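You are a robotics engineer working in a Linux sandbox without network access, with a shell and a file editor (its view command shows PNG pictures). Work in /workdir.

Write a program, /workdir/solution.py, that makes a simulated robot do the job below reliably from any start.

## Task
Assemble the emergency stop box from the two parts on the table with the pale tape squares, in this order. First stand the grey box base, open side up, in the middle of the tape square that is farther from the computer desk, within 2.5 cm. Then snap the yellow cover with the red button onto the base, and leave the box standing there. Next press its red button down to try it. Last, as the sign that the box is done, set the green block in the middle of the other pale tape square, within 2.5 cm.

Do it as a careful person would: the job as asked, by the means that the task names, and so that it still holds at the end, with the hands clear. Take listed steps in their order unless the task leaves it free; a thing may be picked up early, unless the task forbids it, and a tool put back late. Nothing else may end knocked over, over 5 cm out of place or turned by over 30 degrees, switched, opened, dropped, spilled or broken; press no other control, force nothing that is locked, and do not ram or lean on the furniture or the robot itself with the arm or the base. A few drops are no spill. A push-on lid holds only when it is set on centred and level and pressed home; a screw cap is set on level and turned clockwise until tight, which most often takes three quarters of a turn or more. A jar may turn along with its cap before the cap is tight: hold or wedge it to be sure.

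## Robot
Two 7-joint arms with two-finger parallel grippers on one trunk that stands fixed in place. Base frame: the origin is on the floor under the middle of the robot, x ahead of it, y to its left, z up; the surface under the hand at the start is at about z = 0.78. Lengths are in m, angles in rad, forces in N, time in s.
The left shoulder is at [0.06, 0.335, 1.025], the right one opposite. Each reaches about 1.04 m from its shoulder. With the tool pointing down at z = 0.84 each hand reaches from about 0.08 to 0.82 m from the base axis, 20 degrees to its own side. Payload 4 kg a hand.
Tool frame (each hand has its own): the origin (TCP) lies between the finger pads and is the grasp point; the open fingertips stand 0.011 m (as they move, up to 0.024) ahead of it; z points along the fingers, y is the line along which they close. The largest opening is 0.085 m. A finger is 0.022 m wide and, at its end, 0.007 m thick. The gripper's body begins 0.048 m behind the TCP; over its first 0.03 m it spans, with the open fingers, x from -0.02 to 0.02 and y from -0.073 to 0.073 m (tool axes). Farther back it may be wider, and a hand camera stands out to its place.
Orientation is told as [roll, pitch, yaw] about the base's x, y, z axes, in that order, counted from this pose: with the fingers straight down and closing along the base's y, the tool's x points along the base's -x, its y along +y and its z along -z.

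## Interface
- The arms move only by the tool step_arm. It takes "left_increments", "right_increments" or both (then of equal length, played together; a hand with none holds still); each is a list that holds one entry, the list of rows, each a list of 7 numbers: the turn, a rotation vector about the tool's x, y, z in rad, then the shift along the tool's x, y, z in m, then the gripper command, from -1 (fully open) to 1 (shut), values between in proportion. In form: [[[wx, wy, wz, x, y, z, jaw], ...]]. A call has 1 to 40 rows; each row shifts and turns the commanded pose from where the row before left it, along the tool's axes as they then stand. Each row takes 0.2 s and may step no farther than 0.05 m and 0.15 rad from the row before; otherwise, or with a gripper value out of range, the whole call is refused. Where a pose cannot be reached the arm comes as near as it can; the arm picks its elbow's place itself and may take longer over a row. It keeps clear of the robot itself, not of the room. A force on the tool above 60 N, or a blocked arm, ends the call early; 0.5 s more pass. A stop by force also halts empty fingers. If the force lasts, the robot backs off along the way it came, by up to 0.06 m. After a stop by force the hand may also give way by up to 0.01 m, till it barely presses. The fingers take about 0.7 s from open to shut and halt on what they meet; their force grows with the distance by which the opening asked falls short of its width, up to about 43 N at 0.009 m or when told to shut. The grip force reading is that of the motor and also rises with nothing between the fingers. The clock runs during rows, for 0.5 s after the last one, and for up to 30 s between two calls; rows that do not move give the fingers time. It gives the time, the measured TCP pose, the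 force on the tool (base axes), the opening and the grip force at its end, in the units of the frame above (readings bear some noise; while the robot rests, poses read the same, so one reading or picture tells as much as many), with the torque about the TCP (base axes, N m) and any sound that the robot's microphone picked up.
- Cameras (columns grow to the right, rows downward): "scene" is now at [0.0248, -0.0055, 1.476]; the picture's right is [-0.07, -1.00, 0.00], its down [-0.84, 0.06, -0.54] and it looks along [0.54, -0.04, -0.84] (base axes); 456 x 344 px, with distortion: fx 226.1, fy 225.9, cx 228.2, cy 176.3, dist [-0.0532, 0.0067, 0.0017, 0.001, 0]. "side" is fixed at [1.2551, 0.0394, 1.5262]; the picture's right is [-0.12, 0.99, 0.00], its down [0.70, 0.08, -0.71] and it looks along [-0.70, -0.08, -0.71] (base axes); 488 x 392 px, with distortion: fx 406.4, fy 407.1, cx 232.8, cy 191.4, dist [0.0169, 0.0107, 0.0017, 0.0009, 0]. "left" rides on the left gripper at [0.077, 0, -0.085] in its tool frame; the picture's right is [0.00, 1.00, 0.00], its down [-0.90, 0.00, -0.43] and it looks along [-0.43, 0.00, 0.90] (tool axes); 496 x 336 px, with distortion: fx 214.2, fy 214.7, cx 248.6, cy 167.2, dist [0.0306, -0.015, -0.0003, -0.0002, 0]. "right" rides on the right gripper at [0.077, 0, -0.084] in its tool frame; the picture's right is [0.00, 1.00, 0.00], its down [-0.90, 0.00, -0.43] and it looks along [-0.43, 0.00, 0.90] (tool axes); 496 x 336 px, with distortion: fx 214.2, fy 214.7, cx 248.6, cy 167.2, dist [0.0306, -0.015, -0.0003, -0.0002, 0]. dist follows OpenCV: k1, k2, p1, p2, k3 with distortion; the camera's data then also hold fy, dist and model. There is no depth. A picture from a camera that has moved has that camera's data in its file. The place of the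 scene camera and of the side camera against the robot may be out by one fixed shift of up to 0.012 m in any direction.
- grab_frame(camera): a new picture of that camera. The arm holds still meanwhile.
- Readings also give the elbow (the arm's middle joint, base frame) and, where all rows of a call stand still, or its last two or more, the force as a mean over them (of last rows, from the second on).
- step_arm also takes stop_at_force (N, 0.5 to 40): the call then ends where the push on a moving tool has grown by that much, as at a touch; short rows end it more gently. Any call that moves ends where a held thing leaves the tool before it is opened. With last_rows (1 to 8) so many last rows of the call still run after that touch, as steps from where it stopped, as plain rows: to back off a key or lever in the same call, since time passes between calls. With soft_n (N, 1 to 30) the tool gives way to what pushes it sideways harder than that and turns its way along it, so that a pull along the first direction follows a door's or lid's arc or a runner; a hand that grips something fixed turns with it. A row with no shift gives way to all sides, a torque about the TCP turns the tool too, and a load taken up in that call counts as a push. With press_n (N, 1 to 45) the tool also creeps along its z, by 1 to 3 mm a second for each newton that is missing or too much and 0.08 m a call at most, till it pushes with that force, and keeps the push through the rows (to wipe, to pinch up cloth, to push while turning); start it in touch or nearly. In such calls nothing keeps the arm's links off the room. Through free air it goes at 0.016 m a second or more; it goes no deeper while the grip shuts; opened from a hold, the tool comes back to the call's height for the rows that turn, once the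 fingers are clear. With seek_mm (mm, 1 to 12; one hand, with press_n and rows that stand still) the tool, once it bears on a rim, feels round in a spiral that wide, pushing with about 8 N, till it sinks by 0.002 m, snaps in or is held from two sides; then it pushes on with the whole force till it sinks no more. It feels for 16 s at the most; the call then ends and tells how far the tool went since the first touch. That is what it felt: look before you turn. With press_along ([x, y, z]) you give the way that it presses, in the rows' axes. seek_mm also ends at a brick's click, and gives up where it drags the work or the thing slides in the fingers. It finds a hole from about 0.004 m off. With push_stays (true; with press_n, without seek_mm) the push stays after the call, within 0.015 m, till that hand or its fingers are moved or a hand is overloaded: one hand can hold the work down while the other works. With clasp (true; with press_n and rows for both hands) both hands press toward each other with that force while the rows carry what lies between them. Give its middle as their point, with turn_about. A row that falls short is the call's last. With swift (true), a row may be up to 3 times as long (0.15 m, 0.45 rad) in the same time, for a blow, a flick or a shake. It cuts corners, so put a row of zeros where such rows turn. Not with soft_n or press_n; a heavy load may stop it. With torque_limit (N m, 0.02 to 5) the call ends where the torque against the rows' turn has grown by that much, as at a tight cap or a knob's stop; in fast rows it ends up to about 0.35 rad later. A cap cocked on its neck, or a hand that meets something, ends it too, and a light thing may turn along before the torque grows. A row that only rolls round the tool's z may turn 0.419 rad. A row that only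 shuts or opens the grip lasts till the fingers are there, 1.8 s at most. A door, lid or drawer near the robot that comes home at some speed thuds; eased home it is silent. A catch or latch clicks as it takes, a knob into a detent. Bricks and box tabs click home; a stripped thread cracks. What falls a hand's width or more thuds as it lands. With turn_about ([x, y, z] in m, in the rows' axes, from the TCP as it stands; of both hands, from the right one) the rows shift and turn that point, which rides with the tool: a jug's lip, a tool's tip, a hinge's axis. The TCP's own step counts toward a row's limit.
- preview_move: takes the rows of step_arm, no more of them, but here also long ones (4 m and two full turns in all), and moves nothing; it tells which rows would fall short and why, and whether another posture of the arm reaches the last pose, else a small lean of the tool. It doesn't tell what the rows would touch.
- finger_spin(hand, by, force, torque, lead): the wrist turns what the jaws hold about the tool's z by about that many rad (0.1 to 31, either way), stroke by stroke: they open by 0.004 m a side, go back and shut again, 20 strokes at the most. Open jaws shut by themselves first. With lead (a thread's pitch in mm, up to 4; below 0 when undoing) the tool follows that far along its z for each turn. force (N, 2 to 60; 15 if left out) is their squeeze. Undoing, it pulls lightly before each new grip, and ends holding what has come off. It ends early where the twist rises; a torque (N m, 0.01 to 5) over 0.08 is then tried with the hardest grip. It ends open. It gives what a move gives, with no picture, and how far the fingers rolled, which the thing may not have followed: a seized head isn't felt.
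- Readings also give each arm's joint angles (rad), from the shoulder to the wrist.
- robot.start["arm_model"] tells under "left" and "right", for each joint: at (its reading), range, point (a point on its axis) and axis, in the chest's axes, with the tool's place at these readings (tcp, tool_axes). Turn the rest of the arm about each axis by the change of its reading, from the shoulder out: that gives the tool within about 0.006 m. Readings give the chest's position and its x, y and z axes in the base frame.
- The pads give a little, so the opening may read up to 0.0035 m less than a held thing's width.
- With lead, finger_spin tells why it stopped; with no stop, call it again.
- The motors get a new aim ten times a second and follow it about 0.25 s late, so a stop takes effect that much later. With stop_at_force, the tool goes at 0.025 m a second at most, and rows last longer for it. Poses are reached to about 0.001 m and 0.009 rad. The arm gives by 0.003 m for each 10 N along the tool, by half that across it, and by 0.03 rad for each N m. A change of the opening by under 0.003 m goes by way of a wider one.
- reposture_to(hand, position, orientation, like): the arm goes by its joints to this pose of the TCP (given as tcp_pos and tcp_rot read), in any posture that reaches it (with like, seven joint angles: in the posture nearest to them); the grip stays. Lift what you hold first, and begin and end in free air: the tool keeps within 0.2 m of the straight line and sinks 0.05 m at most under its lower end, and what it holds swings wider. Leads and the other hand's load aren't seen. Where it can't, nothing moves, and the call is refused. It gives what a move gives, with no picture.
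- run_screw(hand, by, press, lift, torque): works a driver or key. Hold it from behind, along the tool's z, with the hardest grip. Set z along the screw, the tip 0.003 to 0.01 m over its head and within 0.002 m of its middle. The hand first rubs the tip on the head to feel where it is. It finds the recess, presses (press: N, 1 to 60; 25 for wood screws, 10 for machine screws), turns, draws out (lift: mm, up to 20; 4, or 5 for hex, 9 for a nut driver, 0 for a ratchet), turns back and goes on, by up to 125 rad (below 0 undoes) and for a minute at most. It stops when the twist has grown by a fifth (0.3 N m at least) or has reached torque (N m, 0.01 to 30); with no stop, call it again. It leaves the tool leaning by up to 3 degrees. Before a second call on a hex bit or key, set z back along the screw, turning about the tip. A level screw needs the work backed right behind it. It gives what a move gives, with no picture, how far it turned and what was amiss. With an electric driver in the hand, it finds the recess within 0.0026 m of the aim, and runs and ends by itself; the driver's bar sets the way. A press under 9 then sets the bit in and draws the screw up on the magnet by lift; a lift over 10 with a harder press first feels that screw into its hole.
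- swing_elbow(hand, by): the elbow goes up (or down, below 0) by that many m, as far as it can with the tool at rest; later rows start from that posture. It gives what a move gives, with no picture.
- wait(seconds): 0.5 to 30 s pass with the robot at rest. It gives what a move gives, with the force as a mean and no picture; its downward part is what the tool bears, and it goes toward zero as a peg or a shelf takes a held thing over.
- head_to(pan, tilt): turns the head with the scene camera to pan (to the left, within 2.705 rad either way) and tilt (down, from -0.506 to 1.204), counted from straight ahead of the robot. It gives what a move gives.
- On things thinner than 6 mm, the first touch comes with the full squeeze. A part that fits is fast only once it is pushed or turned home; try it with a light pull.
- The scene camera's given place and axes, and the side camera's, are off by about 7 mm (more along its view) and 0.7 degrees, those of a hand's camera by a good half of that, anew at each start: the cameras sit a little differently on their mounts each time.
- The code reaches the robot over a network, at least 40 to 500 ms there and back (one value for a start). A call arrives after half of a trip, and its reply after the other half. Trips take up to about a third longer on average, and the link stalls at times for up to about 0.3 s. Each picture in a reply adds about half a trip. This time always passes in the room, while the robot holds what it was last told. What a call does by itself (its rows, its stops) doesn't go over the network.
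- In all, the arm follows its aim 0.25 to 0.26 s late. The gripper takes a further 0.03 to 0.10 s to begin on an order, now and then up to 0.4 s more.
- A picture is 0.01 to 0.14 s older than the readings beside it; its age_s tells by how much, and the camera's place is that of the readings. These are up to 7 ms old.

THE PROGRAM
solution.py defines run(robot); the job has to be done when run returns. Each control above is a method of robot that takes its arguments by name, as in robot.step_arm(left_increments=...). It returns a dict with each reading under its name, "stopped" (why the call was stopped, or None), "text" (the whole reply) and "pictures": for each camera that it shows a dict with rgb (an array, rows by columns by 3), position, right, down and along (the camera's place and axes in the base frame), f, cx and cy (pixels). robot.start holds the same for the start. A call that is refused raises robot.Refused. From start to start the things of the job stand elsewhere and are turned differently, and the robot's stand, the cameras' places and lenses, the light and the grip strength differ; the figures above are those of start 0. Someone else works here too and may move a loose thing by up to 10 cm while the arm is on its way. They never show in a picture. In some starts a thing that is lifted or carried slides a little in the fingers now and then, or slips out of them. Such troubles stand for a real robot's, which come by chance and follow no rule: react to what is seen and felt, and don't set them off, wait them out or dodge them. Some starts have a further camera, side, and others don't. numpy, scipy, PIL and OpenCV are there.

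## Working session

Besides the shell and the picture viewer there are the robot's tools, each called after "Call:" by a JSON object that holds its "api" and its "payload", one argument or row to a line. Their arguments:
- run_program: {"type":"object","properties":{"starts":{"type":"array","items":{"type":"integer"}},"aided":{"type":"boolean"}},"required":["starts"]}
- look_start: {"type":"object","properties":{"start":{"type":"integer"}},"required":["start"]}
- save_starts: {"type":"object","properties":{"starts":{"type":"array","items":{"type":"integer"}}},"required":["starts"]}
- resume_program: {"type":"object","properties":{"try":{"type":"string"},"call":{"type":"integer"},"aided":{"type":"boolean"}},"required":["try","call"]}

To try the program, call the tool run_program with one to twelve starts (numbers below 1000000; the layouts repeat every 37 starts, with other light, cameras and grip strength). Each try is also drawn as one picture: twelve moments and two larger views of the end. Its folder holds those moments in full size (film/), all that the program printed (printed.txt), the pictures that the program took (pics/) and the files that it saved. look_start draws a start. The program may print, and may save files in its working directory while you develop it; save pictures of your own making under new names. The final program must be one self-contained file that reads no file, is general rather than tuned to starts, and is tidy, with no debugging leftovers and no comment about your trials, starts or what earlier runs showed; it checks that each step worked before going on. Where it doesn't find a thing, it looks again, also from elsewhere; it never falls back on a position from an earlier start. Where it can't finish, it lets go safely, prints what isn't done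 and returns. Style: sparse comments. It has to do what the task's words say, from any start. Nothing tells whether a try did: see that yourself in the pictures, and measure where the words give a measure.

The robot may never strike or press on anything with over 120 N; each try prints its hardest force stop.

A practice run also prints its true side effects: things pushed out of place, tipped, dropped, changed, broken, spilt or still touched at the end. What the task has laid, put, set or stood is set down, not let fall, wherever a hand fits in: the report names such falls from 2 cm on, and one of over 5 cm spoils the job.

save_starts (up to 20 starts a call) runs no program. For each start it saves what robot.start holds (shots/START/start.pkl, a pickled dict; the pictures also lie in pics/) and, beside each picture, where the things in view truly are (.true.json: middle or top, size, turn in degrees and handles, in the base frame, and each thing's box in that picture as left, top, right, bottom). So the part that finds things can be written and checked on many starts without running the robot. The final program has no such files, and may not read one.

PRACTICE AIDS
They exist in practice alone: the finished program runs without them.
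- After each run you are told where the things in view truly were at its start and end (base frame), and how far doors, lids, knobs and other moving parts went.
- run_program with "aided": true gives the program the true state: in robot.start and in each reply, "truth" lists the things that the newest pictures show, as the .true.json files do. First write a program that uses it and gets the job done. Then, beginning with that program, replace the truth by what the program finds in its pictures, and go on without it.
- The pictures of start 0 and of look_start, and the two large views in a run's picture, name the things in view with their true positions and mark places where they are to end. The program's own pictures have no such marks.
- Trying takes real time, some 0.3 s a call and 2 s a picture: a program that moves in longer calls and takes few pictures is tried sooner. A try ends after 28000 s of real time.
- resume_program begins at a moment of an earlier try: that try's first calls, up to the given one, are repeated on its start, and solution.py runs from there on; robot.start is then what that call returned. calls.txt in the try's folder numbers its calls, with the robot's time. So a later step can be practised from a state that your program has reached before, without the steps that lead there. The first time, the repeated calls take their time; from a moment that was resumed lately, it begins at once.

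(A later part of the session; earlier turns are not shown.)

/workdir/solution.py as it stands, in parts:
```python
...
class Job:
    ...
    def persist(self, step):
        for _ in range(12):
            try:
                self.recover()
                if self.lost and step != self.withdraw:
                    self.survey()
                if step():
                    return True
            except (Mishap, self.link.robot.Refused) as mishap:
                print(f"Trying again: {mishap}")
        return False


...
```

View /workdir/runs/031_start416/film.png

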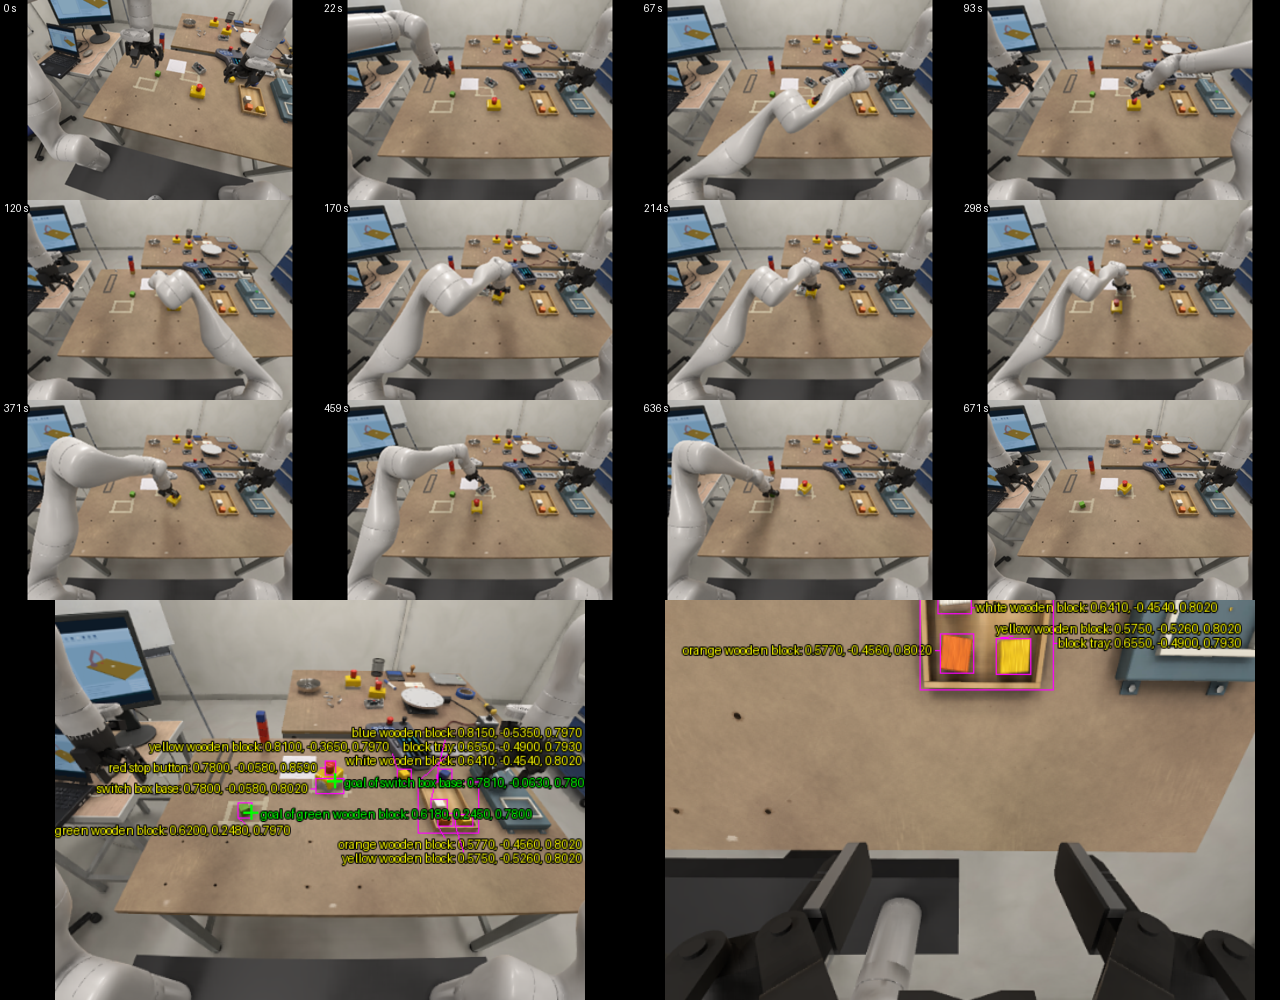

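```bash
cd /workdir; md5sum solution.py runs/031_start426/solution.py runs/028_start402/solution.py runs/027_start388/solution.py; python3 -m pyflakes solution.py 2>&1 | head; grep -n -i "truth\|open(\|pickle\|np.load\|imwrite\|sleep\|trial\|debug\|TODO" solution.py; echo "--- prints"; grep -n "print(" solution.py; echo "--- comments"; grep -n "#" solution.py; echo "--- retries"; grep -c "" /dev/null; for d in runs/027_* runs/028_* runs/031_*; do n=$(grep -c "Trying again" $d/printed.txt); [ $n -gt 0 ] && echo "$d: $(grep 'Trying again' $d/printed.txt | sed 's/Trying again: //' | sort | uniq -c | tr -s ' ' | tr '\n' ';')"; done; grep -l "The job is done" runs/027_*/printed.txt runs/028_*/printed.txt runs/031_*/printed.txt | wc -l
```

```text
ec1d8915576dd2fabac8806160e3338f  solution.py
ec1d8915576dd2fabac8806160e3338f  runs/031_start426/solution.py
ec1d8915576dd2fabac8806160e3338f  runs/028_start402/solution.py
ec1d8915576dd2fabac8806160e3338f  runs/027_start388/solution.py
python3.13: No module named pyflakes
--- prints
596:def footprint(shape, pose):
708:        foot = footprint(self.grip.shape, self.load_pose)
713:        return np.vstack([spheres, footprint(self.grip.shape, self.grip.hold)]) if self.grip else spheres
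835:        return self.gap(footprint(shape, pose), (shape, *without)) > 0.003
840:        distances = read_map(self.paper, swept(footprint(grip.shape, grip.hold), stances))
1132:        if self.table.gap(footprint(grip.shape, goal)) < 0:
1168:                        hand.lift(RIM + OVER_SEAT if self.table.gap(footprint(grip.shape, below)) < -0.003 else CARRY)
1210:        leaning = is_perched(cover) or self.table.gap(footprint(COVER, cover), (COVER,)) < 0
1317:                print(f"Trying again: {mishap}")
1333:    print("Not done: " + "; ".join(name for name, _ in steps) if steps else "The job is done.")
--- comments
18:CARRY = 0.018  # height of a load's foot on its way
19:OVER_SEAT = 0.04  # height over its seat at which the cover clears the base's arches
22:# Geometry. Poses are 4 x 4 matrices; a thing's origin is the middle of its foot.
88:# The things: convex coloured parts, and four screw holes as fine marks.
113:    solids: list  # upright boxes: half width, half length, height
150:# Seeing
201:        if self.hand.wood is None:  # a camera's first picture is from high above the table
554:# Moving. A stance is the tool's x, y, z, the way that its camera side faces, and its lean that way.
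605:    hold: np.ndarray  # the thing's pose in the tool's frame
609:    refuges: tuple = ()  # goals close by, for when the thing has to be set down in between
935:    # Getting about
975:    # Finding things
1066:    # Handling things
1183:    # The steps. Each gives True once it is seen to be done, and is called again otherwise.
--- retries
0
runs/027_start388:  1 the cover has slid in the fingers;
runs/027_start391:  1 the cover has slid in the fingers;
runs/027_start397:  1 the cover has slid down to the table; 2 the cover has slid in the fingers; 1 the cover is not held as it should be; 1 the fingers met something on their way to the base;
runs/028_start404:  1 the fingers met something on their way to the base;
runs/028_start406:  2 the base is not held as it should be;
runs/028_start407:  1 the cover has slid down to the table;
runs/028_start409:  1 the base is not between the fingers;
runs/028_start410:  1 the fingers met something on their way to the base;
runs/031_start415:  1 the cover has slid in the fingers;
runs/031_start416:  3 the cover has slid in the fingers; 2 the cover is not held as it should be;
runs/031_start417:  1 the base is not held as it should be; 1 the cover has slid in the fingers;
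runs/031_start418:  1 the fingers met something on their way to the base;
runs/031_start420:  1 the cover has slid in the fingers;
runs/031_start421:  1 the cover has slid in the fingers;
runs/031_start423:  2 the base is not held as it should be; 1 the cover has slid in the fingers;
runs/031_start426:  1 the base is not between the fingers;
36
```

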